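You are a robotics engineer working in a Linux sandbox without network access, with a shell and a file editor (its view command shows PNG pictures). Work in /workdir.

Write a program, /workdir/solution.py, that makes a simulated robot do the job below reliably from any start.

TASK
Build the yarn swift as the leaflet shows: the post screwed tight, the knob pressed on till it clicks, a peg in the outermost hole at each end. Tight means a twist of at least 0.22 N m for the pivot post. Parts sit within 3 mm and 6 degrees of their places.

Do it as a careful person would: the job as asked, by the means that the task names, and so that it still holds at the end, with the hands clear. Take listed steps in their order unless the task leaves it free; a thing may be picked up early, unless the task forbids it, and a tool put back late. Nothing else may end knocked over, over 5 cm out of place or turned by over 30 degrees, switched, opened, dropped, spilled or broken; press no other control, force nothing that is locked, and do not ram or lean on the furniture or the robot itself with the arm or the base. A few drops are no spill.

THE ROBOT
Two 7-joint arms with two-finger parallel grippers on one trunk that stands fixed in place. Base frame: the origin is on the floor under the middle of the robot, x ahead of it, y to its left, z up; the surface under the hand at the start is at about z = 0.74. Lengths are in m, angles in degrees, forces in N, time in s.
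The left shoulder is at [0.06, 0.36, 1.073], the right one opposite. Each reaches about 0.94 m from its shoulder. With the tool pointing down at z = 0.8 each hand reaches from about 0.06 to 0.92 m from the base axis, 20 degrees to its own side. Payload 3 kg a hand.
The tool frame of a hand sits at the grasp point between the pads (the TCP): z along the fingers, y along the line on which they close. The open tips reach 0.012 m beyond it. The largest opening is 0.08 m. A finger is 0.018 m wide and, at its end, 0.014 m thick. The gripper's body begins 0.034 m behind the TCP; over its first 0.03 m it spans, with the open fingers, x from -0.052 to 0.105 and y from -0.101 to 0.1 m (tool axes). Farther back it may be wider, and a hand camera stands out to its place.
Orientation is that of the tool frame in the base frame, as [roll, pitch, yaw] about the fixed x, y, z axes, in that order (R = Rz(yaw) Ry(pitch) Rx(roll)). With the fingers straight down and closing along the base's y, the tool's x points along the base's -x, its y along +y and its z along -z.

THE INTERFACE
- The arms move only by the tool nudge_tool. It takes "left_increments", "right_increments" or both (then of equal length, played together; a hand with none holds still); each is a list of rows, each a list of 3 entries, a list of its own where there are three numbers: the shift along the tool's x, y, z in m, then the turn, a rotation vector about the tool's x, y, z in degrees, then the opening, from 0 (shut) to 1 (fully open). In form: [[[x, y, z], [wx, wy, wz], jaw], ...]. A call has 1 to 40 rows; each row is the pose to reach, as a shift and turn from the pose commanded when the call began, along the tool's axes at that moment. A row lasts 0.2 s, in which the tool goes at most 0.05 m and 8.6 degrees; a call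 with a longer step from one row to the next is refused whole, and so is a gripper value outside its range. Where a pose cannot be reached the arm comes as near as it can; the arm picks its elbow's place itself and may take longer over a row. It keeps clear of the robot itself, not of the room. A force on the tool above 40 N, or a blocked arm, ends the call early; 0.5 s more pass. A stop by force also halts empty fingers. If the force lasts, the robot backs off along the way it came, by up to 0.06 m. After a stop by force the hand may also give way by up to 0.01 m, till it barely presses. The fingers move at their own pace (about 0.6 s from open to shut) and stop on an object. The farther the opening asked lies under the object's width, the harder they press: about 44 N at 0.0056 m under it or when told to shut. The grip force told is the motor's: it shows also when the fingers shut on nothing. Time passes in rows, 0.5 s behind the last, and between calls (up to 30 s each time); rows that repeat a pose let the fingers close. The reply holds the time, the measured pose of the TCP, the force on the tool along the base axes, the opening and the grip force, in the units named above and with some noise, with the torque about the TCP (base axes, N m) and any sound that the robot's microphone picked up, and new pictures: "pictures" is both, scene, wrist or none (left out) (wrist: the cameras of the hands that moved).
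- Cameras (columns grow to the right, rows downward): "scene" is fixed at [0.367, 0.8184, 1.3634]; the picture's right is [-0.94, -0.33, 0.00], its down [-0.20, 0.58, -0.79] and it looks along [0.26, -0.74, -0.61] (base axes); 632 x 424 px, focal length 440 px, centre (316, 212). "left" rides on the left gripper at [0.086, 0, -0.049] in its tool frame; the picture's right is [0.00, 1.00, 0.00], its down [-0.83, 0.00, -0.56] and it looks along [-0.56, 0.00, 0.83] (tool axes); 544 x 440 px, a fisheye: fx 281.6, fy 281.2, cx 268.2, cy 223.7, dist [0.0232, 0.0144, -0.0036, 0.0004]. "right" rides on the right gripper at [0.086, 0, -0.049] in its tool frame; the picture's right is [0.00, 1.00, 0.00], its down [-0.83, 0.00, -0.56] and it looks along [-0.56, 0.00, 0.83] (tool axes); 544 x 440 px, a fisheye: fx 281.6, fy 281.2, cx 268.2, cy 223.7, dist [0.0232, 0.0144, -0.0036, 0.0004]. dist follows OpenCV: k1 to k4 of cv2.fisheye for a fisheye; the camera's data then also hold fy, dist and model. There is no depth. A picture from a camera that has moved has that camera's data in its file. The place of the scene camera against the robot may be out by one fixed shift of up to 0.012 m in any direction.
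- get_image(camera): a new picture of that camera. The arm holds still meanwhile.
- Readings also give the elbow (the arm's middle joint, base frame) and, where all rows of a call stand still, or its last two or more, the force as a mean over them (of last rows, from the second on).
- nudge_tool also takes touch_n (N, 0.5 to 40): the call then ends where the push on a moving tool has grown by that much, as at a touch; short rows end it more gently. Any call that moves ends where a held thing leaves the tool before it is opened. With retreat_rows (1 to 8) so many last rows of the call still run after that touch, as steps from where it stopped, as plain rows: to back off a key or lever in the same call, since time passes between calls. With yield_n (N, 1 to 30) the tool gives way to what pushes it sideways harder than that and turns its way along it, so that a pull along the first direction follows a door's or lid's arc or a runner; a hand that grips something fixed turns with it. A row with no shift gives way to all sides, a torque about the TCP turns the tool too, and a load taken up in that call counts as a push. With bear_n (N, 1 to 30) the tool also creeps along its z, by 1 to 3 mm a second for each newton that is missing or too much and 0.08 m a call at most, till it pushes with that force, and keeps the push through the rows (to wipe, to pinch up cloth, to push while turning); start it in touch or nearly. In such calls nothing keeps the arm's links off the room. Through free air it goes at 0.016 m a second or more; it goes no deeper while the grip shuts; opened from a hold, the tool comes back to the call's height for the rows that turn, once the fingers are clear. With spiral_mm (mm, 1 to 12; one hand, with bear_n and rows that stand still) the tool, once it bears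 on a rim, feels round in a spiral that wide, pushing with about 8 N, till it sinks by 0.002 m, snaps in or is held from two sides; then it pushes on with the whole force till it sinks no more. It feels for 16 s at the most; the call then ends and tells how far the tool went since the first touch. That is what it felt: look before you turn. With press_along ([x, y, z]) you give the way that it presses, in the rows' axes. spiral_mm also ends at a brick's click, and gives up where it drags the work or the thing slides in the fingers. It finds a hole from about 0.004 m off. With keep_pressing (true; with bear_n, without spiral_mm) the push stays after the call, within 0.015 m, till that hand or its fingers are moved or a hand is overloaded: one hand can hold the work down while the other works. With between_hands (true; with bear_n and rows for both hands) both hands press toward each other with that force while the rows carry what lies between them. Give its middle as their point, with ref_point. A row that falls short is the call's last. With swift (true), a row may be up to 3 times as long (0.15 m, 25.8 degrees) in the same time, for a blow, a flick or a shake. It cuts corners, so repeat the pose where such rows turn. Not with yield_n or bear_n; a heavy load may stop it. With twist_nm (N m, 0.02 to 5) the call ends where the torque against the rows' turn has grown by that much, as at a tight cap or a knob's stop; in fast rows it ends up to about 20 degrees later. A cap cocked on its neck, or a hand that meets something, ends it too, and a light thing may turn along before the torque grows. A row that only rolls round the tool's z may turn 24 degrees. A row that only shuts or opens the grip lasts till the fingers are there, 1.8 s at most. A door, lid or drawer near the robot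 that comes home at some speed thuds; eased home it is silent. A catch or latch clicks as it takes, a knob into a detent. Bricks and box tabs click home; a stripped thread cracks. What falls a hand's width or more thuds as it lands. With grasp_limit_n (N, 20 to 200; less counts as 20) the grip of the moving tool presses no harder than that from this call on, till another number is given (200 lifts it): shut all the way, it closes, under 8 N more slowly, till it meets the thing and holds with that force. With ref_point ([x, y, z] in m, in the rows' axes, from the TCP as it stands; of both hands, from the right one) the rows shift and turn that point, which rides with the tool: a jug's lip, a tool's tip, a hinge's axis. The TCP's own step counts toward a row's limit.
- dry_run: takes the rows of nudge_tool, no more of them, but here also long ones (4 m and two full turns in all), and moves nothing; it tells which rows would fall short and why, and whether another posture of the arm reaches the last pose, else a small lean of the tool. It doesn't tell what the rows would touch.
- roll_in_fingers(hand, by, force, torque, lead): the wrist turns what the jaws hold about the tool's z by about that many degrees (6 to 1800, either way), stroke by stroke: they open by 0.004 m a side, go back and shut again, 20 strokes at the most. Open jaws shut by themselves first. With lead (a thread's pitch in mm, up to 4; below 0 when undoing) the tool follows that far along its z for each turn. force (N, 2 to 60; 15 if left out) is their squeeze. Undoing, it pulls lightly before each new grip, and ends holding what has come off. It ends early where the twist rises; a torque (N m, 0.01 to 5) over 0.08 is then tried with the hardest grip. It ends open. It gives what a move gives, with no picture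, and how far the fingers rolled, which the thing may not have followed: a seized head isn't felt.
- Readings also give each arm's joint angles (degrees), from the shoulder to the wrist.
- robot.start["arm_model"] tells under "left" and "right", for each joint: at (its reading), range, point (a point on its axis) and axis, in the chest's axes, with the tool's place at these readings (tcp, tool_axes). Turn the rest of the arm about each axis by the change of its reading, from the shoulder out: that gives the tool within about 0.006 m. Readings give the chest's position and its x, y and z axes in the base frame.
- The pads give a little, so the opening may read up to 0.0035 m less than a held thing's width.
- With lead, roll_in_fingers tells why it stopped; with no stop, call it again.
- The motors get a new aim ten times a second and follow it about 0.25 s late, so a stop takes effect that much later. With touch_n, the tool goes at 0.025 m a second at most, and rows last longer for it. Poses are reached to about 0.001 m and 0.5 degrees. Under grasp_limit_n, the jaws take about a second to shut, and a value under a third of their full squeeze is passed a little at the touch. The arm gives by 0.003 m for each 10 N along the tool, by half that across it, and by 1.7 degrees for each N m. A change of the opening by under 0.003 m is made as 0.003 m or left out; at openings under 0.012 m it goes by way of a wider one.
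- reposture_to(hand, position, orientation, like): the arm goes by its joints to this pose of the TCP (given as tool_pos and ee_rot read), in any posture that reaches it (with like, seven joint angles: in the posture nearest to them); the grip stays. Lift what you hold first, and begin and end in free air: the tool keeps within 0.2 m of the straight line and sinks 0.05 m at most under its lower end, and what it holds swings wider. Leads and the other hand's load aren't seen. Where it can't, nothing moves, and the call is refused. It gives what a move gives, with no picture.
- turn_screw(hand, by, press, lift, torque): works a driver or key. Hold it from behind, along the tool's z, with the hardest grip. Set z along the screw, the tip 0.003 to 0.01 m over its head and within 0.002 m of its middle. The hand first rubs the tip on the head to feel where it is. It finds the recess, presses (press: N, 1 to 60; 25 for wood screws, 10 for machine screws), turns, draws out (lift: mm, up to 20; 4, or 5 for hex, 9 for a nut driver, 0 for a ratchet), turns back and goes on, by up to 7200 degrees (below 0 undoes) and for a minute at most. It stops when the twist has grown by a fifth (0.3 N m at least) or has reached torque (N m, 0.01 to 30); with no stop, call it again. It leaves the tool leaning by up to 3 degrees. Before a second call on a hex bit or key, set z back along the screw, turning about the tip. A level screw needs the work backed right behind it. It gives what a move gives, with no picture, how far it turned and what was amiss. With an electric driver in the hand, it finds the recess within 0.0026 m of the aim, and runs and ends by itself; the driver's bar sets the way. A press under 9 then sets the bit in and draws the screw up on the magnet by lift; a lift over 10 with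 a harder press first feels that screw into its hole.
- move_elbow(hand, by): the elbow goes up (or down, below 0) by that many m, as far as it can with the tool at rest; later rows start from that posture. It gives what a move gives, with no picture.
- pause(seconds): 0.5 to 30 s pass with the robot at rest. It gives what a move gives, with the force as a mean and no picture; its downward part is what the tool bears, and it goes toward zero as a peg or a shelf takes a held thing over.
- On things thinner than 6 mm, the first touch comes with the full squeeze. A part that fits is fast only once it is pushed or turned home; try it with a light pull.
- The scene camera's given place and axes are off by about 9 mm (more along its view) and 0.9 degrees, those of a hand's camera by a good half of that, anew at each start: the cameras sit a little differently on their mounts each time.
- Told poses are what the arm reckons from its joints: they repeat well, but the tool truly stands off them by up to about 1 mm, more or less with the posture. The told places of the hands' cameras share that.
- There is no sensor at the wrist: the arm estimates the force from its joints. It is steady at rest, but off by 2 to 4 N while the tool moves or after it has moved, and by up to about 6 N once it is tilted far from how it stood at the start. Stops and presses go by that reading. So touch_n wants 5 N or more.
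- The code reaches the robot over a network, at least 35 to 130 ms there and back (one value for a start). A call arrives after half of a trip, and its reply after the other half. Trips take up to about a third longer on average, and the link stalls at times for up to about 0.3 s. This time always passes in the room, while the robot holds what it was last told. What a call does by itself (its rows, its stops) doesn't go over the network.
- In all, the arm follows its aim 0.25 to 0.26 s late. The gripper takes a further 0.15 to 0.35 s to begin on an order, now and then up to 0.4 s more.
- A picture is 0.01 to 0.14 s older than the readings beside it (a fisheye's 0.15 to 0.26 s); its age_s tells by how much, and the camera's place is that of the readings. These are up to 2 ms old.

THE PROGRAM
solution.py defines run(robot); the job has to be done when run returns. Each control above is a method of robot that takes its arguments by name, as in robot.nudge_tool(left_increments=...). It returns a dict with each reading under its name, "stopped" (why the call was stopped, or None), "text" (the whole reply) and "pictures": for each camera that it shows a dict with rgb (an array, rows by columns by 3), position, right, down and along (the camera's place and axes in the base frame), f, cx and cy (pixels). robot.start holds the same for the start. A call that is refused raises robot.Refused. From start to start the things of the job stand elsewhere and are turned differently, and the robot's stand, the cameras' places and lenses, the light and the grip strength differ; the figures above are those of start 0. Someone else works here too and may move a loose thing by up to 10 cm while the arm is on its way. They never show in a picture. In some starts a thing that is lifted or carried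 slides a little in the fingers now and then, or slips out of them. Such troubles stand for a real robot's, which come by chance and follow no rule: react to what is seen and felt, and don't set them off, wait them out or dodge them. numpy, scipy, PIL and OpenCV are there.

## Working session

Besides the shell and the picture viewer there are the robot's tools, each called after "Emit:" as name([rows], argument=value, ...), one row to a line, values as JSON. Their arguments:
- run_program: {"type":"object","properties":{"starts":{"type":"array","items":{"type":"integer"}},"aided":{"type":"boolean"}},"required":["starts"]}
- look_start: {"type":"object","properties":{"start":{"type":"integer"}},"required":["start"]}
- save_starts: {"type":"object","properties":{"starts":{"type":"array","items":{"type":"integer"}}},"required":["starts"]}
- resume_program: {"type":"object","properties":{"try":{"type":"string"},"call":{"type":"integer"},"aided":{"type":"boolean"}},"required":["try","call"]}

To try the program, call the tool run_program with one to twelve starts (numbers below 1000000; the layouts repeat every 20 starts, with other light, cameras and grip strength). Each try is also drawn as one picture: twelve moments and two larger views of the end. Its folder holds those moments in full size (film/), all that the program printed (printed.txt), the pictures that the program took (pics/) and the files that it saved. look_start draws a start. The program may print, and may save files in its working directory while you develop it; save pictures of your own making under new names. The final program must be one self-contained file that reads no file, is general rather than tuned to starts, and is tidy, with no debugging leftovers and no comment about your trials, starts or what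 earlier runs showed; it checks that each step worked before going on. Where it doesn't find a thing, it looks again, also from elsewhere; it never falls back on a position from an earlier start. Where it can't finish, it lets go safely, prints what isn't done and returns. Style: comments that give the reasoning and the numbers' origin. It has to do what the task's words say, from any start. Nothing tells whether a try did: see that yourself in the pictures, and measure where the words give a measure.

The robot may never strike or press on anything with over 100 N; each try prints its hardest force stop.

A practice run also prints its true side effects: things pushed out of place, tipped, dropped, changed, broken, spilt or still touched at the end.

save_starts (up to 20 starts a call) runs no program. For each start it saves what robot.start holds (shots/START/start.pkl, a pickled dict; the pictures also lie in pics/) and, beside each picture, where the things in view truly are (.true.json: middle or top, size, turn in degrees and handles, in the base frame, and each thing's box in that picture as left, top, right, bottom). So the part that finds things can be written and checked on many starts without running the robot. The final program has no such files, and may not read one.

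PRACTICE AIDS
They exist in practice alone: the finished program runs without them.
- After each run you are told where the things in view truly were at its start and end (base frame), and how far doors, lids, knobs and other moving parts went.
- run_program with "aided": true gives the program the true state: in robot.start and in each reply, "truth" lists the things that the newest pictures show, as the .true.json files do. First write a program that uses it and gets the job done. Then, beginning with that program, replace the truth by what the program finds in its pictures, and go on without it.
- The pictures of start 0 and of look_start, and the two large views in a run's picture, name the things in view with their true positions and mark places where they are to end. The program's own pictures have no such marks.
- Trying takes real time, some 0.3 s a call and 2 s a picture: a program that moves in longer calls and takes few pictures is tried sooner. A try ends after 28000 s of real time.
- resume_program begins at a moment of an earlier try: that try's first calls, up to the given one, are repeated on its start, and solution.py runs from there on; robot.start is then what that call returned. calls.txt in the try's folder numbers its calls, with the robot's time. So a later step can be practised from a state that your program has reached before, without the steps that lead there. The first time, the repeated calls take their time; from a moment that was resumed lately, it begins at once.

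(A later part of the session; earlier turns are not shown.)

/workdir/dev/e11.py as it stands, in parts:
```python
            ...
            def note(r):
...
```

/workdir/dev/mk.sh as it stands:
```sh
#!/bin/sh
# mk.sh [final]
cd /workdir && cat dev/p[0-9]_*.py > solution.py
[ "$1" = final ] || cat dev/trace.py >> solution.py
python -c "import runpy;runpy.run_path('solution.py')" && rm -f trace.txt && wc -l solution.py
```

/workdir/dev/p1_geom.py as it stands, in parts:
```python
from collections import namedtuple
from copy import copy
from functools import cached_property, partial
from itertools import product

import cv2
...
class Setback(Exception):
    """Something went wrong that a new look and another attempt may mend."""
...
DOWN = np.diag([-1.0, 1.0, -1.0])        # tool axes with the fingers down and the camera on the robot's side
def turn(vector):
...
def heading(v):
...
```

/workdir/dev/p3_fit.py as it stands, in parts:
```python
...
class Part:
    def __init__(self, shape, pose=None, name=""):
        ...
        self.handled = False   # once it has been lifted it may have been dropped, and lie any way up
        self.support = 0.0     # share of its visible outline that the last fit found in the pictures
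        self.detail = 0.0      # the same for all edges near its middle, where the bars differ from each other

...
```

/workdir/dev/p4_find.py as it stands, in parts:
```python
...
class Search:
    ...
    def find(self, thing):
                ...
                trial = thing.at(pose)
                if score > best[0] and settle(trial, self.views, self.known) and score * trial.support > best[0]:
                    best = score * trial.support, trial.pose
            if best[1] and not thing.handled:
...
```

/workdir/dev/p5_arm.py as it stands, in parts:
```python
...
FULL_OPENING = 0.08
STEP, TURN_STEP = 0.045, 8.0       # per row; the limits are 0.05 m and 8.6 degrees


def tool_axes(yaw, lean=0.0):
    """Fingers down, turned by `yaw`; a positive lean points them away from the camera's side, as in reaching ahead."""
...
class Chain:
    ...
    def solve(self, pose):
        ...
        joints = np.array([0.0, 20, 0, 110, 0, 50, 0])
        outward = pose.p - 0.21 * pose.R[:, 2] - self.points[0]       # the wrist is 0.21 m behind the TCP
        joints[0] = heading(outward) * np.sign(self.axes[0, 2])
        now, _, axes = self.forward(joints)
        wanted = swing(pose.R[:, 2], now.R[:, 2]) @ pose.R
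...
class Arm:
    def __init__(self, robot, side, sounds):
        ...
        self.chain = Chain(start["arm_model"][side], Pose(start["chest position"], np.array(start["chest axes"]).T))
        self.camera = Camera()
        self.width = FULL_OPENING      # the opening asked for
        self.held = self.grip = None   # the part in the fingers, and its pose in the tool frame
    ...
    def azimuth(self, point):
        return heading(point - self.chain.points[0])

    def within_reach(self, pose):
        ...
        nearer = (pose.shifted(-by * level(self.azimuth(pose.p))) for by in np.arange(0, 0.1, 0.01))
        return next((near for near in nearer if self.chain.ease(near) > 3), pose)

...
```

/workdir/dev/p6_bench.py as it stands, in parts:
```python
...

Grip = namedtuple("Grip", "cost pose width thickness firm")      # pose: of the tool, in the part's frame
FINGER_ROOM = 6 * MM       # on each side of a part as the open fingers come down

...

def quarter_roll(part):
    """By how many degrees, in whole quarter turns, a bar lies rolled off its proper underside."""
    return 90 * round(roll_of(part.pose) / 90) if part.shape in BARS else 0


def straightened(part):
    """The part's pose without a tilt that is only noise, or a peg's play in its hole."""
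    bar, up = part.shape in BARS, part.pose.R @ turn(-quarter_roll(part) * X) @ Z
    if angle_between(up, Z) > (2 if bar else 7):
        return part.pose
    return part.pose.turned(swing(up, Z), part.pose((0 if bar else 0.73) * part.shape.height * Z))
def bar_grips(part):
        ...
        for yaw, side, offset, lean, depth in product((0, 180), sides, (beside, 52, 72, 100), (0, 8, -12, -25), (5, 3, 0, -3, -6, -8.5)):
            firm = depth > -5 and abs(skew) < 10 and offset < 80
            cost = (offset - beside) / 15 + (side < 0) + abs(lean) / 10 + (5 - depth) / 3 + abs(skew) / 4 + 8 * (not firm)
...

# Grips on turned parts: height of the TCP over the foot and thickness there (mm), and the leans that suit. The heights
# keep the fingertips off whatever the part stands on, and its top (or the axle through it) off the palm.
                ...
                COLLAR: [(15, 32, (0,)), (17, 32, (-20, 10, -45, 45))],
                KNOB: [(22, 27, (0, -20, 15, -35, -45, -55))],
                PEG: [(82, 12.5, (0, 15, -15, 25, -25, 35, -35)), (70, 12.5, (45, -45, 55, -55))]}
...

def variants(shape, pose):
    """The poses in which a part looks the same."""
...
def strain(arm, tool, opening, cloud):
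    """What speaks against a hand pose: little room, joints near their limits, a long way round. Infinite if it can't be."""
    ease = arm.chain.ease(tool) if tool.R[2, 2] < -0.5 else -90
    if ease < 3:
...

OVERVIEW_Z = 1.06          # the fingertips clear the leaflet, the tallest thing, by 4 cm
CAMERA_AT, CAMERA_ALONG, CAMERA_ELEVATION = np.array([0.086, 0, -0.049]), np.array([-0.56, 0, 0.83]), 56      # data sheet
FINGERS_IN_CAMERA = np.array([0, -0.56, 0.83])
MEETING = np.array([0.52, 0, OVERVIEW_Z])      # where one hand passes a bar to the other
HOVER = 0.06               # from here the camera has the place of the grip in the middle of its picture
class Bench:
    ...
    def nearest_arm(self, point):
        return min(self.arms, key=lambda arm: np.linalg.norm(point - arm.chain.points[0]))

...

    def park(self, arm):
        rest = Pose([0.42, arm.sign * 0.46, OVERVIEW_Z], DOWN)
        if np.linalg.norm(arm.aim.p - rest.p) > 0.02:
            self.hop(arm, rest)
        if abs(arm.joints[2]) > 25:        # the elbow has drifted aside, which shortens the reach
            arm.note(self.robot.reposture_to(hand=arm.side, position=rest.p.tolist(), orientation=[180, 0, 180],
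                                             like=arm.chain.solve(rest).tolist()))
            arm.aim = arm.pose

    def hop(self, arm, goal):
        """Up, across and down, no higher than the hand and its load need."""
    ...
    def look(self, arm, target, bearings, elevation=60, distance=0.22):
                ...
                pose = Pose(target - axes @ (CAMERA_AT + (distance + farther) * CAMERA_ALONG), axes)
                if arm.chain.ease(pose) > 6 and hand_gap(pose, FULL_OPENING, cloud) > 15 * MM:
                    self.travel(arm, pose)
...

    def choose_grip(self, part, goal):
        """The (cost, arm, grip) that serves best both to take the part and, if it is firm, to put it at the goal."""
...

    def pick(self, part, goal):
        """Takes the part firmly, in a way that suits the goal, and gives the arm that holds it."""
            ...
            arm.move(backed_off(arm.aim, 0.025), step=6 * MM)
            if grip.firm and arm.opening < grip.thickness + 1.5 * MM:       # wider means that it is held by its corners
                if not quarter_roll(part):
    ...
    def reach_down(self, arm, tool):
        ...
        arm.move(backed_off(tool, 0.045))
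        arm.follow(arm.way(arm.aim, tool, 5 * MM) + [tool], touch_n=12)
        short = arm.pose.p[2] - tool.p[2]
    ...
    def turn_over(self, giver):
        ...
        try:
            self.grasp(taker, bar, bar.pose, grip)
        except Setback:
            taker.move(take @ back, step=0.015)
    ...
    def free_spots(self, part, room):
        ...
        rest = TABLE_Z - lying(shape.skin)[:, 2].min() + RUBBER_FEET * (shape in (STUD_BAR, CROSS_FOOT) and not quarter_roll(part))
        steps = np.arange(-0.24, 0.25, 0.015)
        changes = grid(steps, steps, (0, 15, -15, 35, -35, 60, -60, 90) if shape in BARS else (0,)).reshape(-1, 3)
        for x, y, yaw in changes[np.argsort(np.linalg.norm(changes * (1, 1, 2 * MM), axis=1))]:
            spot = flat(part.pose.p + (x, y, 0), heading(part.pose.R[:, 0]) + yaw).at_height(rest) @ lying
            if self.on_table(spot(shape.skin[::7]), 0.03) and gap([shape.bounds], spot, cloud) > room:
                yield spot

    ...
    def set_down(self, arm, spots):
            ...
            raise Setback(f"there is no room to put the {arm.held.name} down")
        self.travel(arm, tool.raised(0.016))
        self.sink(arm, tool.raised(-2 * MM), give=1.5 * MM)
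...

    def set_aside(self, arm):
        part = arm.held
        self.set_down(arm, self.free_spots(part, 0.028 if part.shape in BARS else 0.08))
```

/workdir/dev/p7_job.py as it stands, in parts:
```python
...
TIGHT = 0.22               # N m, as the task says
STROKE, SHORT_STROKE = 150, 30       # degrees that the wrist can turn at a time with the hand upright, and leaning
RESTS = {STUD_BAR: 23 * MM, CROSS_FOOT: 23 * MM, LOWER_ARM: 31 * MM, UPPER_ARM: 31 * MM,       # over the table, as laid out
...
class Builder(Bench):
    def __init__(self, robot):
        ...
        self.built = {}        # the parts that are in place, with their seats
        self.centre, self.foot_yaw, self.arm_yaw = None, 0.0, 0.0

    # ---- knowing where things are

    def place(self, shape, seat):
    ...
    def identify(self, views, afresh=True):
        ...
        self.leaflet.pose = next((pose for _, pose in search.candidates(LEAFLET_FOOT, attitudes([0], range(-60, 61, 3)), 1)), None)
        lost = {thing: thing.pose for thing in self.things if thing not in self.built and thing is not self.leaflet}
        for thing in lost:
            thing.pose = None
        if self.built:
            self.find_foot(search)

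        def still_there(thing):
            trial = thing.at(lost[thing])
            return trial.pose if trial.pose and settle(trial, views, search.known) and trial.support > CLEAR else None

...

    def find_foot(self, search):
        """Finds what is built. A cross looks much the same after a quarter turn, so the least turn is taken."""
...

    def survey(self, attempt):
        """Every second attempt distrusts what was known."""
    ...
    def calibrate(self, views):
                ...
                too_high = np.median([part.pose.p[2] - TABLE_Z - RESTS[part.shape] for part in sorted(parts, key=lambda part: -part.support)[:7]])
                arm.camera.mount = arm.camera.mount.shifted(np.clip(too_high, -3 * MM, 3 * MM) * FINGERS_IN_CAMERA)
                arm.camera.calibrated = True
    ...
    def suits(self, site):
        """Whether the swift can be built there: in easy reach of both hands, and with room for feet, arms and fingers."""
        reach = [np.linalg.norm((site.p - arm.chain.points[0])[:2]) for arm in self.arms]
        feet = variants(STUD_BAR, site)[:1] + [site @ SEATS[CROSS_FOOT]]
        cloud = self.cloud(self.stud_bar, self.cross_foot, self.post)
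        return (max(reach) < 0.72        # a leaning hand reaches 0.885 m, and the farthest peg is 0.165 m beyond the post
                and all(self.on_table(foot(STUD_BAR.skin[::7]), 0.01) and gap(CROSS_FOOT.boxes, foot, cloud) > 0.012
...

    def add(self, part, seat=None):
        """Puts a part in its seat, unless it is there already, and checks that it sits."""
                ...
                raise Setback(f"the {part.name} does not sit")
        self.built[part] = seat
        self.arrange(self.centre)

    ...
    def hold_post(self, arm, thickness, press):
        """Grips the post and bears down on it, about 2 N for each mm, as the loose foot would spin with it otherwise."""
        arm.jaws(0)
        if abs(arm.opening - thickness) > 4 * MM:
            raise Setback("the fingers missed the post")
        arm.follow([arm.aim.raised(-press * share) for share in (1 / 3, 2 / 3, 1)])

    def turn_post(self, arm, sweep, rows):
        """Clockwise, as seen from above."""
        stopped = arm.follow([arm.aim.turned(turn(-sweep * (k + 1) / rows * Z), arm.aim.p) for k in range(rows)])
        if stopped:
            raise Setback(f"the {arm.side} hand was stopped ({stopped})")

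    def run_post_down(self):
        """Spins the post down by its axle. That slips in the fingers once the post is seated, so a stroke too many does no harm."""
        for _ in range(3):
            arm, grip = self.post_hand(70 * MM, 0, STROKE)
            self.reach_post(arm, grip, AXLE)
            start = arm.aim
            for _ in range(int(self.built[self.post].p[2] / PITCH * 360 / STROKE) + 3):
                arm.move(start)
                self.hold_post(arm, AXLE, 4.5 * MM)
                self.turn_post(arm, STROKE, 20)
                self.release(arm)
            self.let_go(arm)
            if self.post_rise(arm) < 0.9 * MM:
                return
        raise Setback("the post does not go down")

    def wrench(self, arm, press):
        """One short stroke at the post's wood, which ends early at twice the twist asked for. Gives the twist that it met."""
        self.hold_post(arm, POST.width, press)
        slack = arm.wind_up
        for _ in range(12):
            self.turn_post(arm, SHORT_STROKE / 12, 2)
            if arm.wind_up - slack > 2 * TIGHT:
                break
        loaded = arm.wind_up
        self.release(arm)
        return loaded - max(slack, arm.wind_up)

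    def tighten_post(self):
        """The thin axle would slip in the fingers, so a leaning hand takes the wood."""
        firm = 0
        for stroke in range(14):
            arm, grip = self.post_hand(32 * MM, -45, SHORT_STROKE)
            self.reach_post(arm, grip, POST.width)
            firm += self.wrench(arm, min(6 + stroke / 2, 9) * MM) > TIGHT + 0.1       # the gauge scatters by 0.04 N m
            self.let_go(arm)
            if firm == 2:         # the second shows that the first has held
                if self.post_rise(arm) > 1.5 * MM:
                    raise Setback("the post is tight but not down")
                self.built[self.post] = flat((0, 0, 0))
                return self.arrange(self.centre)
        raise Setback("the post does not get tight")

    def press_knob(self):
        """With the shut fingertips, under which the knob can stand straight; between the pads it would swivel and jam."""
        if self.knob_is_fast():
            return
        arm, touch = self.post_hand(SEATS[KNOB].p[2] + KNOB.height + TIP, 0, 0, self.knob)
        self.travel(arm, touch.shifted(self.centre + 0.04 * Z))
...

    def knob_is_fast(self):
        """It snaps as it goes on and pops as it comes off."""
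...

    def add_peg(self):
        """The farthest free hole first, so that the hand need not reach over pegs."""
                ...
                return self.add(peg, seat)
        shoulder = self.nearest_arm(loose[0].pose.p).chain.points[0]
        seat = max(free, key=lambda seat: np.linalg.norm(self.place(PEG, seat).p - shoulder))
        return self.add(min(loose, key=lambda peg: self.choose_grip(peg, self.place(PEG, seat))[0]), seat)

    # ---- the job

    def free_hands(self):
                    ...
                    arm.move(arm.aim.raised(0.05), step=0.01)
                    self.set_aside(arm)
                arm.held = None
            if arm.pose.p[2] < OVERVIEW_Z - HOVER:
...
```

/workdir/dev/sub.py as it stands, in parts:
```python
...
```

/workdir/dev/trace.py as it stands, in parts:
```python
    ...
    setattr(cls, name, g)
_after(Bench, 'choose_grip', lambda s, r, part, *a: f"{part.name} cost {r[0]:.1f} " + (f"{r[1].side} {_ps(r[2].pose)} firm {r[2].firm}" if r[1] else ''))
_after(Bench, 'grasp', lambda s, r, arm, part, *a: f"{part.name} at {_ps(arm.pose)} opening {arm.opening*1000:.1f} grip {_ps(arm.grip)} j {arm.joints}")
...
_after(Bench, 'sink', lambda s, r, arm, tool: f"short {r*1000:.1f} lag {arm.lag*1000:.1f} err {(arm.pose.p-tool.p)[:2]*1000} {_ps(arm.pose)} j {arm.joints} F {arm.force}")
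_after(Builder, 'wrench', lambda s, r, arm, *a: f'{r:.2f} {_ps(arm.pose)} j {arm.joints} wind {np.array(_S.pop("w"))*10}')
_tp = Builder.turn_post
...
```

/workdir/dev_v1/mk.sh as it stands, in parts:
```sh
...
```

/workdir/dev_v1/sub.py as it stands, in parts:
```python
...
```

```bash
cd /workdir; cp -r dev dev_v2; cat dev/e11.py | head -50; python - <<'E'
exec(open('/workdir/dev/sub.py').read())
# ---- arm: own side only
sub(A,'STEP, TURN_STEP = 0.045, 8.0       # per row; the limits are 0.05 m and 8.6 degrees\n',
'''STEP, TURN_STEP = 0.045, 8.0       # per row; the limits are 0.05 m and 8.6 degrees
WRIST = -0.21 * Z                  # in the tool frame
OVERVIEW_Z = 1.06                  # the fingertips clear the leaflet, the tallest thing, by 4 cm
''')
sub(B,'OVERVIEW_Z = 1.06          # the fingertips clear the leaflet, the tallest thing, by 4 cm\n','')
sub(A,'''        outward = pose.p - 0.21 * pose.R[:, 2] - self.points[0]       # the wrist is 0.21 m behind the TCP
        joints[0] = heading(outward) * np.sign(self.axes[0, 2])
''','''        joints[0] = heading(pose(WRIST) - self.points[0]) * np.sign(self.axes[0, 2])
''')
sub(A,'''        self.camera = Camera()
''','''        self.shoulder, self.rest = self.chain.points[0], Pose([0.42, self.sign * 0.56, OVERVIEW_Z], DOWN)
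        self.camera = Camera()
''')
sub(A,'''        return heading(point - self.chain.points[0])
''','''        return heading(point - self.shoulder)

    def distance(self, point):
        return np.linalg.norm((point - self.shoulder)[:2])

    def ease(self, pose):
        """As for the joints, but the hand also keeps its own width off the other arm, which rests in this one's mirror image."""
        inward = level(self.azimuth(self.rest.p) - 90 * self.sign)
        room = (pose([0 * Z, WRIST]) * (1, -1, 1) - self.shoulder) @ inward
        return self.chain.ease(pose) if room.min() > 0.22 else -90.0
''')
sub(A,'if self.chain.ease(near) > 3), pose)','if self.ease(near) > 3), pose)')
sub(B,'ease = arm.chain.ease(tool) if','ease = arm.ease(tool) if')
sub(B,'if arm.chain.ease(pose) > 6 and','if arm.ease(pose) > 6 and')
sub(B,'key=lambda arm: np.linalg.norm(point - arm.chain.points[0]))','key=lambda arm: arm.distance(point))')
cut(B,'    def park(self, arm):','    def hop(','''    def park(self, arm):
        if np.linalg.norm(arm.aim.p - arm.rest.p) > 0.02:
            self.hop(arm, arm.rest)
        if abs(arm.joints[2]) > 25:        # the elbow has drifted aside, which shortens the reach
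            arm.note(self.robot.reposture_to(hand=arm.side, position=arm.rest.p.tolist(), orientation=[180, 0, 180],
                                             like=arm.chain.solve(arm.rest).tolist()))
            arm.aim = arm.pose

''')
sub(J,'''        reach = [np.linalg.norm((site.p - arm.chain.points[0])[:2]) for arm in self.arms]
''','''        reach = max(arm.distance(site.p) for arm in self.arms)
''')
sub(J,'return (max(reach) < 0.72 ','return (reach < 0.72 ')
sub(J,'''        shoulder = self.nearest_arm(loose[0].pose.p).chain.points[0]
        seat = max(free, key=lambda seat: np.linalg.norm(self.place(PEG, seat).p - shoulder))
''','''        seat = max(free, key=lambda seat: self.nearest_arm(loose[0].pose.p).distance(self.place(PEG, seat).p))
''')
sub(J,'np.clip(too_high, -3 * MM, 3 * MM)','np.clip(too_high, -0.01, 0.01)')
sub(B,'arm.way(arm.aim, tool, 5 * MM)','arm.way(arm.aim, tool, 3 * MM)')
E
grep -h "reposture" runs/025_*/calls.txt | head -3; grep -c reposture runs/025_*/calls.txt; grep -h -o "heard[^']*" runs/02[15]_*/trace.txt | sort | uniq -c
```

```text
def run(robot):
    np.set_printoptions(precision=1, suppress=True)
    L, R = [Arm(robot, s, []) for s in ('left', 'right')]
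    for a in L, R:
        def wrap_note(old):
            def note(r):
                for l in r['text'].split('\n'):
                    if 'reach' in l or 'stop' in l or 'elbow' in l[:12] and '_' not in l[:7]: print('   ', l[:230])
                return old(r)
            return note
        a.note = wrap_note(a.note)
    def go(a, name, *p, **k):
        try: a.move(*p, **k)
        except Setback as e: print('  FAIL', e)
        print(name, a.side, (a.pose.p - p[-1].p) * 1000, a.joints, a.force)
    park = lambda a: Pose([.42, a.sign * .46, 1.06], DOWN)
    for a in L, R: a.move(a.aim.at_height(1.06), park(a))
    M = np.array([.52, 0, 1.06])
    R.move(Pose(M, DOWN)); R.width = .024; L.width = .04
    for spin in 90, 270:
        give = Pose(M, turn(-R.sign * 90 * X) @ tool_axes(spin)); print('cam', give.R[:, 0], R.chain.ease(give, 150))
        if give.R[2, 0] < 0: break
    go(R, 'give', give)
    for yaw in 90, -90:
        take = Pose(M + .025 * Z, tool_axes(yaw)); print('cam', take.R[:, 0], L.chain.ease(take))
        if take.R[1, 0] > 0: break
    go(L, 'pre', take.raised(.08).shifted(.15 * Y), take.raised(.08))
    for h in .03, .017, .012, 0: go(L, f'take {h}', take.raised(h), step=.005)
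    L.move(L.aim.raised(.08)); L.move(L.aim.shifted(.2 * Y), park(L))
    R.move(Pose(M, DOWN)); R.width = .036; L.width = .06
    give = Pose(M, turn(90 * X) @ DOWN); go(R, 'give180', give)
    take = Pose(M + [.108, .01, 0], turn(-90 * X) @ DOWN); go(L, 'pre', take @ Pose(-.08 * Z)); go(L, 'take180', take, step=.008)
    L.move(take @ Pose(-.08 * Z), park(L)); R.width = .02
    give = Pose(M, turn(45 * X) @ DOWN); go(R, 'give90', give)
    take = Pose(M + [.108, .013, -.005], turn(-45 * X) @ tool_axes(180)); go(L, 'pre', take @ Pose(-.08 * Z)); go(L, 'take90', take, step=.008)
    go(L, 'back', take @ Pose(-.08 * Z), park(L)); go(R, 'back', park(R))
    for p in [.7, .1, 1.0], [.4, -.35, .98], [.6, .1, 1.0]:
        go(R, 'there', Pose(p, tool_axes(120)))
        r = R.note(robot.move_elbow(hand='right', by=.2)); print('elbow', R.joints, (R.pose.p - R.aim.p) * 1000, r['t']); go(R, 'same', R.aim)
    go(R, 'over', Pose([.6, -.5, 1.1], DOWN), Pose([.85, -.6, 1.15], DOWN), Pose([.6, -.5, 1.1], DOWN))
46 129.9 s reposture_to
254 536.9 s reposture_to
46 126.4 s reposture_to
runs/025_start43/calls.txt:2
runs/025_start44/calls.txt:4
runs/025_start46/calls.txt:2
runs/025_start49/calls.txt:3
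runs/025_start50/calls.txt:4
runs/025_start51/calls.txt:2
runs/025_start52/calls.txt:4
runs/025_start53/calls.txt:2
runs/025_start54/calls.txt:3
runs/025_start55/calls.txt:4
runs/025_start56/calls.txt:3
runs/025_start57/calls.txt:2
      1 heard: pop
     18 heard: snap
```

```bash
cd /workdir; grep -B4 -A4 "heard: pop" runs/02[15]_*/trace.txt | cut -c1-250; cat dev/t16.py; cat dev/show.py; cat dev/cmp.py
```

```text
runs/021_start59/trace.txt-[477 t1010 c204] take peg at [ 683.7 -170.4  829.2] y-178.2 up[-0. -0.] opening 12.9 grip [ 0.3  0.3 82.4] y-179.9 up[-0.1 -0.2] j [  0.7  35.3  17.7 103.6 -15.1  43.4  24.5]
runs/021_start59/trace.txt-[479 t1014 c205] fit#97 check_grip<g [98] True PEG [432.4  38.7 869.8] y2.0 up[-2.5 -0. ] 0.97
runs/021_start59/trace.txt-[479 t1014 c205] check_grip opening 12.9 grip [ 0.7  0.2 80.3] y-179.9 up[ 2.2 -0.1]
runs/021_start59/trace.txt-[479 t1014 c205] fit#98 track_arms<track [98] True POST [574.3 125.8 761.9] y-57.6 up[ 0.1 -0.1] 0.93 0.27 0.89 0.80 1.00 1.00 1.00 0.00
runs/021_start59/trace.txt:[484 t1020 c205] nudge_tool ['heard: pop'] None
runs/021_start59/trace.txt-[484 t1020 c205] sink short -0.7 lag -0.7 err [-0.1  0.5] [438.8  38.1 909.5] y-177.8 up[-2.2 -0.4] j [ 17.2  16.2  29.2 125.5  -9.7  42.5  50.7] F [-2.  -1.8 -3.1]
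runs/021_start59/trace.txt-[485 t1022 c205] nudge_tool ['heard: snap'] None
runs/021_start59/trace.txt-[487 t1024 c206] fit#99 track_arms<track [99] True POST [574.1 125.9 761.6] y-57.4 up[0.1 0.1] 0.75 0.13 0.97 0.71 0.60 0.00 1.00 1.00
runs/021_start59/trace.txt-[487 t1024 c206] fit#100 sits<g [99] 0.92 PEG [435.2  37.4 827.3] y122.5 up[-0.6 -0. ] 0.92
# offline first survey on logged views; then re-identify from the 8 overview views
exec(open('/workdir/dev/runlib.py').read())
exec(open('/workdir/dev/cmp.py').read().split('\n',3)[3].split('lim=')[0])
class R: start=pickle.load(open('/workdir/shots/0/start.pkl','rb'))
def report(b,T,tag):
    out=[];worst=0
    for p in [p for p in b.things if p.name]:
        n=[k for k in NM if globals()[k] is p.shape][0]
        if not p.pose: out.append(n+' missing'); continue
        c=p.pose(MID[n]*MM*Z); C=[t for t in T if t['name']==NM[n] and (n not in('LOWER_ARM','UPPER_ARM') or (t['tilt']>90)==(n=='UPPER_ARM'))]
        t=min(C,key=lambda t:np.linalg.norm(c-t['centre'])); e=(c-t['centre'])*1000; tl=angle_between(p.pose.R[:,2],Z)-min(t['tilt'],180-t['tilt'])
        worst=max(worst,np.linalg.norm(e))
        if np.linalg.norm(e)>3 or abs(tl)>4: out.append(f'{n} {e} tilt {tl:.0f}')
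    print(tag,f'worst {worst:.1f} cpu {time.process_time()-t0:.0f}',out,flush=True)
_ta=Search.tell_apart
def ta(s,a,b):
    _ta(s,a,b); X=[a.at(a.pose),b.at(b.pose),a.at(b.pose),b.at(a.pose)]
    for p in X: settle(p,s.views,[o for o in s.known if o not in(a,b)])
    M.append(X[0].detail+X[1].detail-X[2].detail-X[3].detail)
for d in sys.argv[1:]:
    t0=time.process_time(); L=pickle.load(open(d+'/log.pkl','rb')); b=Builder(R); C={a.side:a.camera for a in b.arms}; M=[]
    n=max(max(f['views']) for f in L['fits'] if f['who'][0]=='calibrate')+1
    V=[];T=[]
    for l in L['views'][:n]:
        pic=dict(l['pic']); pic['rgb']=cv2.imdecode(pic['rgb'],1); V.append(View(pic,C[l['cam']],Pose(*l['tool']),l['opening']))
    T=things_of(L['views'][:n]); rest=[V[8:]]
    b.overview=lambda a:V[:8]; b.look=lambda *a:rest.pop() if rest else []
    Search.tell_apart=_ta
    b.survey(0); report(b,T,d[-2:]+' first')
    Search.tell_apart=_ta
    b.survey(2); report(b,T,f'   afresh {np.array(M)*100}')
# show.py start:fit start:vN ...
exec(open('/workdir/dev/runlib.py').read())
ims=[]; sc=float(os.environ.get('SC',1))
for a in sys.argv[1:]:
    d,i=a.split(':'); r=Run(d)
    for i in i.split(','):
        if i[0]=='v': ims.append(label(overlay(r.view(int(i[1:])),[],sc),d+':'+i))
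        else: ims.append(label(overlay(r.view(r.fits[int(i)]['views'][-1]),r.parts(int(i)),sc),d+':'+i))
save(ims,int(os.environ.get('COLS',3)))
# cmp.py runs/021_*  : fitted positions against the truth
exec(open('/workdir/dev/env.py').read())
np.set_printoptions(precision=1)
NM=dict(STUD_BAR='studded foot bar',CROSS_FOOT='cross foot',LOWER_ARM='notched arm',UPPER_ARM='notched arm',POST='pivot post',COLLAR='bearing collar',KNOB='axle knob',PEG='yarn peg')
MID=dict(STUD_BAR=-4.5,CROSS_FOOT=-11.5,LOWER_ARM=-9,UPPER_ARM=-9,POST=47,COLLAR=6,KNOB=15.5,PEG=56)
lim=float(os.environ.get('LIM',2.5)); E={}
for d in sys.argv[1:]:
    if not os.path.exists(d+'/log.pkl'): continue
    L=pickle.load(open(d+'/log.pkl','rb'))
    for i,f in enumerate(L['fits']):
        if f['who'][0]=='calibrate' or not f['views'] or f['parts'][0][0] not in NM: continue
        n,p,R=f['parts'][0]; tr=L['views'][f['views'][-1]]['truth']; tr=tr['things'] if isinstance(tr,dict) else tr
        c=p+R[:,2]*MID[n]*MM; T=[t for t in tr if t['name']==NM[n]]
        if not T: continue
        t=min(T,key=lambda t:np.linalg.norm(c-t['centre'])); e=(c-t['centre'])*1000
        if np.linalg.norm(e)>lim: print(d[-7:],i,f['who'][0],n,e,'tilt',round(angle_between(R[:,2],Z)),t['tilt'])
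        if np.linalg.norm(e)<10:
            tool=L['views'][f['views'][-1]]['tool'][1]
            E.setdefault((f['who'][0],n),[]).append(e@tool)
for k in sorted(E): e=np.array(E[k]); print(k,len(e),'mean',e.mean(0),'sd',e.std(0))
```

```bash
cd /workdir; python - <<'E'
exec(open('/workdir/dev/sub.py').read())
sub(G,'from itertools import product\n','from itertools import chain, product\n')
sub(G,'from copy import copy\n','from contextlib import suppress\nfrom copy import copy\n')
sub(F,'''        self.support = 0.0 ''','''        self.home = None       # where it stood when it was first lifted
        self.support = 0.0 ''')
sub(B,'''Grip = namedtuple("Grip", "cost pose width thickness firm")      # pose: of the tool, in the part's frame
''','''Grip = namedtuple("Grip", "cost pose width thickness use")      # pose: of the tool, in the part's frame
BUILD, PASS, SHIFT = range(3)      # a grip serves to put a part on, to pass it to the other hand, or only to move it into the open
''')
cut(B,'def quarter_roll(part):','    if angle_between(up, Z) >','''def quarter_roll(part):
    """By how many degrees, in whole quarter turns, a part lies rolled off its proper underside."""
    return 90 * round((roll_of(part.pose) if part.shape in BARS else angle_between(part.pose.R[:, 2], Z)) / 90)


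def straightened(part):
    """The part's pose without a tilt that is only noise, or a peg's play in its hole."""
    bar = part.shape in BARS
    up = part.pose.R @ turn(-bar * quarter_roll(part) * X) @ Z
''')
cut(B,'            firm = depth > -5','# Grips on turned parts','''            use = SHIFT if depth < -5 or abs(skew) > 10 or offset > 80 else PASS if quarter else BUILD
            cost = (offset - beside) / 15 + (side < 0) + abs(lean) / 10 + (5 - depth) / 3 + abs(skew) / 4 + 8 * (use == SHIFT)
            pose = middle @ Pose(side * offset * MM * level(yaw) + (height / 2 - depth * MM) * Z, tool_axes(yaw, lean))
            yield Grip(cost, pose, across + 2 * FINGER_ROOM, width, use)


''')
cut(B,'                KNOB: [(22, 27,','def variants(','''                KNOB: [(22, 27, (0, -20, 15, -35, -45)), (28, 27, (0, -20, 15))],
                PEG: [(82, 12.5, (0, 15, -15, 25, -25, 35, -35)), (70, 12.5, (45, -45))]}
# Grips on those that have toppled: the same two sizes, and by how much the jaws may come down askew. The first leaves
# the upper end free for the other hand.
LYING_GRIPS = {POST: [(24, 34, (0,)), (72, 8, (0, 25, -25, 45, -45))],
               KNOB: [(3, 23.4, (0,)), (15.5, 31, (90,))],
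               PEG: [(45, 12.5, (0,)), (70, 12.5, (0, 25, -25, 45, -45))]}


def turned_grips(part):
    """From any side if the part stands; if it leans, with the jaws level."""
    up = part.pose.R[2]
    yaws = range(0, 360, 15) if up[2] > 0.99 else (heading(up), heading(up) + 180)
    for rank, (height, thickness, leans) in enumerate(TURNED_GRIPS[part.shape]):
        across = thickness * MM if part.shape is POST else part.shape.width
        for yaw, lean in product(yaws, leans):
            pose = Pose(height * MM * Z, tool_axes(yaw, lean))
            yield Grip(rank + abs(lean) / 10, pose, across + 2 * FINGER_ROOM, thickness * MM, BUILD)


def lying_grips(part):
    """From above, and with the very tips if need be. For passing it on, the camera has to be toward the part's foot."""
    up = heading(part.pose.R[2])
    for rank, (height, thickness, skews) in enumerate(LYING_GRIPS[part.shape]):
        for skew, end, roll, lean, short in product(skews, (0, 180), (0, 10, -10), (0, 12, -12, -25), (0, 3, 5, 7, 9.5)):
            slant, use = np.radians(abs(skew) % 90), SHIFT if rank or end else PASS
            across = (thickness + 18 * np.sin(slant)) / np.cos(slant)       # a finger is 18 mm wide
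            pose = Pose((height * Z + short * level(up + roll)) * MM, tool_axes(up + roll + 180, 90 + lean) @ turn((end + skew) * Z))
            cost = (abs(skew) + abs(roll) + abs(lean)) / 10 + short / 2 + 8 * (use == SHIFT)
            yield Grip(cost, pose, across * MM + 2 * FINGER_ROOM, thickness * MM, use)


def grips_on(part):
    lies = part.shape in LYING_GRIPS and quarter_roll(part)
    return (bar_grips if part.shape in BARS else lying_grips if lies else turned_grips)(part)


''')
sub(B,'# where one hand passes a bar to the other','# where one hand passes a part to the other')
cut(B,'    def choose_grip(','    def pick(','''    def judge_at(self, part, goal):
        """Gives a function that tells the strain on an arm when it has the part at the goal in some grip."""
        cloud, known = self.cloud(part), {}

        def judge(arm, grip):
            key = arm.side, *grip.pose.inverse().p.round(4), *grip.pose.R[2].round(3)       # alike from all sides
            if key not in known:
                known[key] = min(strain(arm, end @ grip.pose, grip.width, cloud) for end in variants(part.shape, goal))
            return known[key]
        return judge

    def choose_grip(self, part, goal):
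        """The (cost, arm, grip) that serves best both to take the part and to put it at the goal."""
        pose, everything, others, at_goal = straightened(part), self.cloud(), self.cloud(part), self.judge_at(part, goal)
        best = np.inf, None, None
        for grip, arm in product(sorted(grips_on(part.at(pose)), key=lambda grip: grip.cost), self.arms):
            cost = grip.cost + 4 * (arm.distance(pose.p) - self.nearest_arm(pose.p).distance(pose.p))
            if cost >= best[0] or gap(finger_boxes(grip.thickness), pose @ grip.pose, others) < 0.5 * MM:
                continue
            cost += strain(arm, pose @ grip.pose, grip.width, everything)
            if cost < best[0] and grip.use == BUILD:
                cost += at_goal(arm, grip)
            if cost < best[0]:
                best = cost, arm, grip
        return best

''')
cut(B,'            if grip.firm and arm.opening','            self.set_aside(arm)\n        raise','''            firm = grip.use != SHIFT and arm.opening < grip.thickness + 1.5 * MM       # wider: it is held by its corners
            if firm and grip.use == PASS:
                arm = self.turn_over(arm, goal)
            if firm and self.hand_for(arm, goal):
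                return arm
''')
cut(B,'        arm.jaws(0)\n        part.handled','        try:\n            self.grasp(taker','''        arm.jaws(0)
        if not part.handled:
            part.handled, part.home = True, pose
        if not max(2 * MM, grip.thickness - 6 * MM) < arm.opening < grip.width - 3 * MM:
            arm.jaws(grip.width)
            raise Setback(f"the fingers missed the {part.name}")
        held = arm.pose.inverse() @ pose
        if part.shape in (POST, PEG):       # the jaws turn a slim part into line, and centre any
            held = held.turned(swing(held.R[:, 2], held.R[:, 2] * (1, 0, 1)), 0 * Z)
        arm.held, arm.grip = part, held.shifted(-held(grip.pose.p)[1] * Y)

    def ways_to_pass(self, giver, goal):
        """Yields (cost, pose of the giver, pose of the taker, its grip), with each hand coming from its own side."""
        part, taker, at_goal = giver.held, self.other(giver), self.judge_at(giver.held, goal)
        if part.shape in BARS:        # each hand rolls half the way, and they hold on either side of the notch
            toward = turn(-giver.sign * angle_between(giver.grip.R[:, 2], -Z) / 2 * X)
            gives = [Pose(MEETING, toward @ tool_axes(yaw)) for yaw in (0, 180)]
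            grips = [Grip(0, Pose((side * 72 * X - 5 * Z) * MM, tool_axes(yaw)), 0.06, part.shape.width, BUILD)
                     for yaw in (0, 180) for side in (1, -1)]
        else:                         # the giver holds it out upright
            gives = [min((Pose(MEETING, pose.R @ giver.grip.R.T) for pose in variants(part.shape, Pose())),
                         key=lambda give: give.R[1, 2] * giver.sign)]
            grips = turned_grips(part.at(Pose()))
        hand = np.concatenate([box_skin(low, high, 8 * MM) for low, high in HAND_BOXES + finger_boxes(giver.opening)])
        for give, grip in product(gives, grips):
            take = give @ giver.grip @ grip.pose
            room, finger_room = (gap(boxes, take, give(hand)) for boxes in (HAND_BOXES, finger_boxes(grip.thickness)))
            if take.R[1, 2] * taker.sign < 0.1 and room > 5 * MM and finger_room > MM:
                ease = min(giver.chain.ease(give, 150), taker.chain.ease(take, 150))
                if ease > 3:
                    yield grip.cost + 0.05 / room + 20 / ease + min(at_goal(taker, grip), 20), give, take, grip

    def turn_over(self, giver, goal):
        """Passes a part that lay on its side or back to the other hand, which takes it from its top. Gives that hand."""
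        part, taker = giver.held, self.other(giver)
        self.travel(giver, Pose(MEETING, DOWN))
        self.check_grip(giver, giver.view())
        _, give, take, grip = min(self.ways_to_pass(giver, goal), key=lambda way: way[0], default=[None] * 4)
        if not grip:
            raise Setback(f"the {part.name} cannot be turned over as it is held")
        back = Pose(-0.08 * Z)
        taker.width = grip.width
        giver.move(give)
        taker.move((take @ back).shifted(0.12 * taker.sign * Y), take @ back)
        taker.move(take, step=8 * MM)
''')
sub(B,'self.grasp(taker, bar, bar.pose, grip)','self.grasp(taker, part, part.pose, grip)')
cut(B,'        steps = np.arange(-0.24','            if self.on_table(spot','''        steps = np.arange(-0.24, 0.25, 0.015)
        changes = grid(steps, steps, (0, 15, -15, 35, -35, 60, -60, 90) if shape in BARS else (0,)).reshape(-1, 3)
        along = heading(part.pose.R[:, 0]) if shape in BARS else 90       # a toppled part is laid with its foot toward the robot
        for x, y, yaw in changes[np.argsort(np.linalg.norm(changes * (1, 1, 2 * MM), axis=1))]:
            spot = flat(part.pose.p + (x, y, 0), along + yaw).at_height(rest) @ lying
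''')
cut(B,'    def set_aside(self, arm):',None,'''    def set_aside(self, arm):
        """Onto the bare table; but a peg cannot stand there, so it goes back into its rack."""
        part = arm.held
        rack = [part.home] if part.shape is PEG and not quarter_roll(part) else []
        self.set_down(arm, chain(rack, self.free_spots(part, 0.028 if part.shape in BARS else 0.08)))
''')
sub(B,'self.travel(arm, tool.raised(0.016))','self.travel(arm, tool.raised(0.024))')
# ---- search: no duplicates
sub(D,'''                if score > best[0] and settle(trial, self.views, self.known) and score * trial.support > best[0]:
''','''                if (score > best[0] and settle(trial, self.views, self.known) and score * trial.support > best[0]
                        and not any(other.shape.holds(other.pose.inverse()(trial.pose(shape.skin.mean(0))), 2 * MM)
                                    for other in self.known if other.shape is shape)):
''')
# ---- job
sub(J,'''        self.centre, self.foot_yaw, self.arm_yaw = None, 0.0, 0.0
''','''        self.centre, self.foot_yaw, self.arm_yaw = None, 0.0, 0.0
        self.screwing = 0      # how far the post has got: see BEGUN
        self.approved = False  # whether the finished swift has been looked over
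''')
sub(J,'STROKE, SHORT_STROKE =','BEGUN, SEATED, TIGHTENED = 1, 2, 3\nSTROKE, SHORT_STROKE =')
sub(J,'''        lost = {thing: thing.pose for thing in self.things if thing not in self.built and thing is not self.leaflet}
        for thing in lost:
            thing.pose = None
        if self.built:
            self.find_foot(search)
''','''        if self.built:
            self.find_swift(search)
        lost = {thing: thing.pose for thing in self.things if thing not in self.built and thing is not self.leaflet}
        for thing in lost:
            thing.pose = None
''')
cut(J,'    def find_foot(','    def survey(','''    def find_swift(self, search):
        """Finds what is built, and strikes off what sat loosely on top and is gone."""
        # A cross looks much the same after a quarter turn, so the least turn is taken.
        places = [flat(pose.p, self.foot_yaw + wrap(heading(pose.R[:, 0]) - self.foot_yaw, 90)).at_height(FOOT_TOP)
                  for _, pose in search.candidates(STUD_BAR, LAID_OUT[STUD_BAR], 3)]
        with suppress(Setback):
            self.track_foot(search.views, [Pose()] + [place @ self.stud_bar.pose.inverse() for place in places])
        if min(self.stud_bar.support, self.cross_foot.support) < SEEN:
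            if self.screwing:
                raise Setback("the foot was not found")
            self.built = {}
        if self.lower_arm in self.built:
            with suppress(Setback):
                self.track_arms(search.views, sorted(range(-180, 180, 6), key=abs))
        for part in [part for part in self.built if part.shape is not PEG][-1:] + self.pegs:
            if part in self.built and part.support < SEEN and not self.is_fast(part):
                del self.built[part]
        for part in self.built:
            search.know(part)

''')
sub(J,'''                self.turn_post(arm, STROKE, 20)
''','''                self.screwing = BEGUN
                self.turn_post(arm, STROKE, 20)
''')
sub(J,'''            if self.post_rise(arm) < 0.9 * MM:
                return
''','''            if self.post_rise(arm) < 0.9 * MM:
                self.screwing = SEATED
                return
''')
cut(J,'    def wrench(','    def press_knob(','''    def wrench(self, arm, press):
        """One short stroke at the post's wood, which ends early at twice the twist asked for. Tells whether it is tight."""
        self.hold_post(arm, POST.width, press)
        twists = [0.0] * 8       # a single reading scatters by 0.08 N m, so means are taken
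        for _ in range(15):
            self.turn_post(arm, SHORT_STROKE / 15, 2)
            twists.append(arm.wind_up)
            if np.mean(twists[-3:]) > 2 * TIGHT:
                break
        self.release(arm)
        return np.mean(twists[-3:]) > 2 * TIGHT or np.mean(twists[-8:]) > TIGHT + 0.1       # a weak grip slips before the end

    def tighten_post(self):
        """The thin axle would slip in the fingers, so a leaning hand takes the wood."""
        for stroke in range(14):       # a little over a turn
            arm, grip = self.post_hand(32 * MM, -45, SHORT_STROKE)
            self.reach_post(arm, grip, POST.width)
            tight = self.wrench(arm, min(7 + stroke / 2, 9) * MM)
            self.let_go(arm)
            if tight:
                if self.post_rise(arm) > 1.5 * MM:
                    raise Setback("the post is tight but not down")
                self.screwing, self.built[self.post] = TIGHTENED, flat((0, 0, 0))
                return self.arrange(self.centre)
        raise Setback("the post does not get tight")

''')
sub(J,'''        if self.knob_is_fast():
            return
''','')
sub(J,'self.knob_is_fast()','self.is_fast(self.knob)',0)
cut(J,'    def knob_is_fast(','    def add_peg(','''    def is_fast(self, part):
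        """Only the post and the knob are ever held on. The knob snaps as it goes on and pops as it comes off."""
        heard = " ".join(self.sounds)
        return part is self.post and self.screwing >= BEGUN or part is self.knob and heard.rfind("snap") > heard.rfind("pop")

''')
cut(J,'    # ---- the job\n',None,'''    def look_over(self):
        """What sits loosely may have been disturbed since it was put on."""
        arm = self.nearest_arm(self.centre)
        views = self.look(arm, self.knob.pose.p, (-50, 50), 50, 0.3)
        for part in [self.knob] + self.pegs:
            if not self.confirm(arm, part, self.built[part], views):
                if not self.is_fast(part):
                    del self.built[part]
                raise Setback(f"the {part.name} does not sit")
        self.approved = True

    # ---- the job

    def steps_left(self):
        """The leaflet's steps in their order, without those that are done."""
        steps = [("crossing the foot bars", self.make_foot, self.cross_foot in self.built),
                 ("standing the post on the stud", partial(self.add, self.post), self.post in self.built),
                 ("screwing the post down", self.run_post_down, self.screwing >= SEATED),
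                 ("tightening the post", self.tighten_post, self.screwing >= TIGHTENED)]
        steps += [(f"putting on the {part.name}", partial(self.add, part), part in self.built)
                  for part in (self.collar, self.lower_arm, self.upper_arm, self.knob)]
        steps += [("pressing the knob on", self.press_knob, self.is_fast(self.knob))]
        steps += [("putting in a peg", self.add_peg, peg in self.built) for peg in self.pegs]
        steps += [("looking the swift over", self.look_over, self.approved)]
        return [(name, step) for name, step, done in steps if not done]

    def free_hands(self):
        """After a setback: puts down what is still held and backs off."""
        for arm in self.arms:
            if arm.held:
                arm.jaws(0)
                if arm.opening > 2 * MM:
                    arm.move(arm.aim.raised(0.05 * (arm.aim.p[2] < OVERVIEW_Z - HOVER)), step=0.01)
                    self.set_aside(arm)
                arm.held = None
            if arm.aim.p[2] < OVERVIEW_Z - HOVER:
                with suppress(Setback):      # at the end of its reach the hand cannot go straight up all the way
                    self.let_go(arm)

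    def build(self):
        """After each setback it looks at the whole table again. It gives up after six in a row, or twenty in all."""
        in_a_row = in_all = 0
        while self.steps_left() and in_a_row < 6 and in_all < 20:
            name = self.steps_left()[0][0]
            try:
                if in_a_row or self.table is None:
                    self.free_hands()
                    self.survey(in_a_row)
                name, step = self.steps_left()[0]
                step()
                in_a_row = 0
            except (Setback, self.robot.Refused) as trouble:
                print(f"{name}: {trouble}")
                in_a_row, in_all = in_a_row + 1, in_all + 1


def run(robot):
    builder = Builder(robot)
    builder.build()
    undone = [name for name, _ in builder.steps_left()]
    try:
        builder.free_hands()
        for arm in builder.arms:
            builder.park(arm)
    except (Setback, robot.Refused) as trouble:
        print(f"clearing the hands: {trouble}")
    print("Not done: " + "; ".join(undone) if undone else "The swift is built.")
''')
cut(J,'    def add(self, part, seat=None):','        self.built[part] = seat\n','''    def confirm(self, arm, part, seat, views=()):
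        """The same, with a close look from two sides where the views leave a doubt."""
        with suppress(Setback):
            if views and self.sits(part, seat, views):
                return True
        return self.sits(part, seat, self.look(arm, self.place(part.shape, seat).p, (-45, 45), 45))

    def add(self, part, seat=None):
        """Puts a part in its seat, unless it is there already, and checks that it sits."""
        seat = seat or SEATS[part.shape]
        self.need(part)
        goal = self.place(part.shape, seat)
        if not (np.linalg.norm(part.pose.p - goal.p) < 6 * MM and self.confirm(self.nearest_arm(goal.p), part, seat)):
            arm = self.pick(part, goal)
            if part is self.knob:
                self.sounds.clear()
            self.insert(arm, seat)
            self.let_go(arm)
            if not self.confirm(arm, part, seat, [arm.view()]):
                raise Setback(f"the {part.name} does not sit")
''')
sub(J,'self.confirm(arm, part, self.built[part], views)','self.confirm(self.nearest_arm(part.pose.p), part, self.built[part], views)')
sub(J,'''        arm = self.nearest_arm(self.centre)
        views = self.look(arm, self.knob''','''        views = self.look(self.nearest_arm(self.centre), self.knob''')
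sub(TR,"firm {r[2].firm}","use {r[2].use}")
sub(TR,"f'{r:.2f} {_ps(arm.pose)} j {arm.joints} wind","f'{r} {_ps(arm.pose)} j {arm.joints} wind")
E
dev/mk.sh
```

```text
1700 solution.py
```

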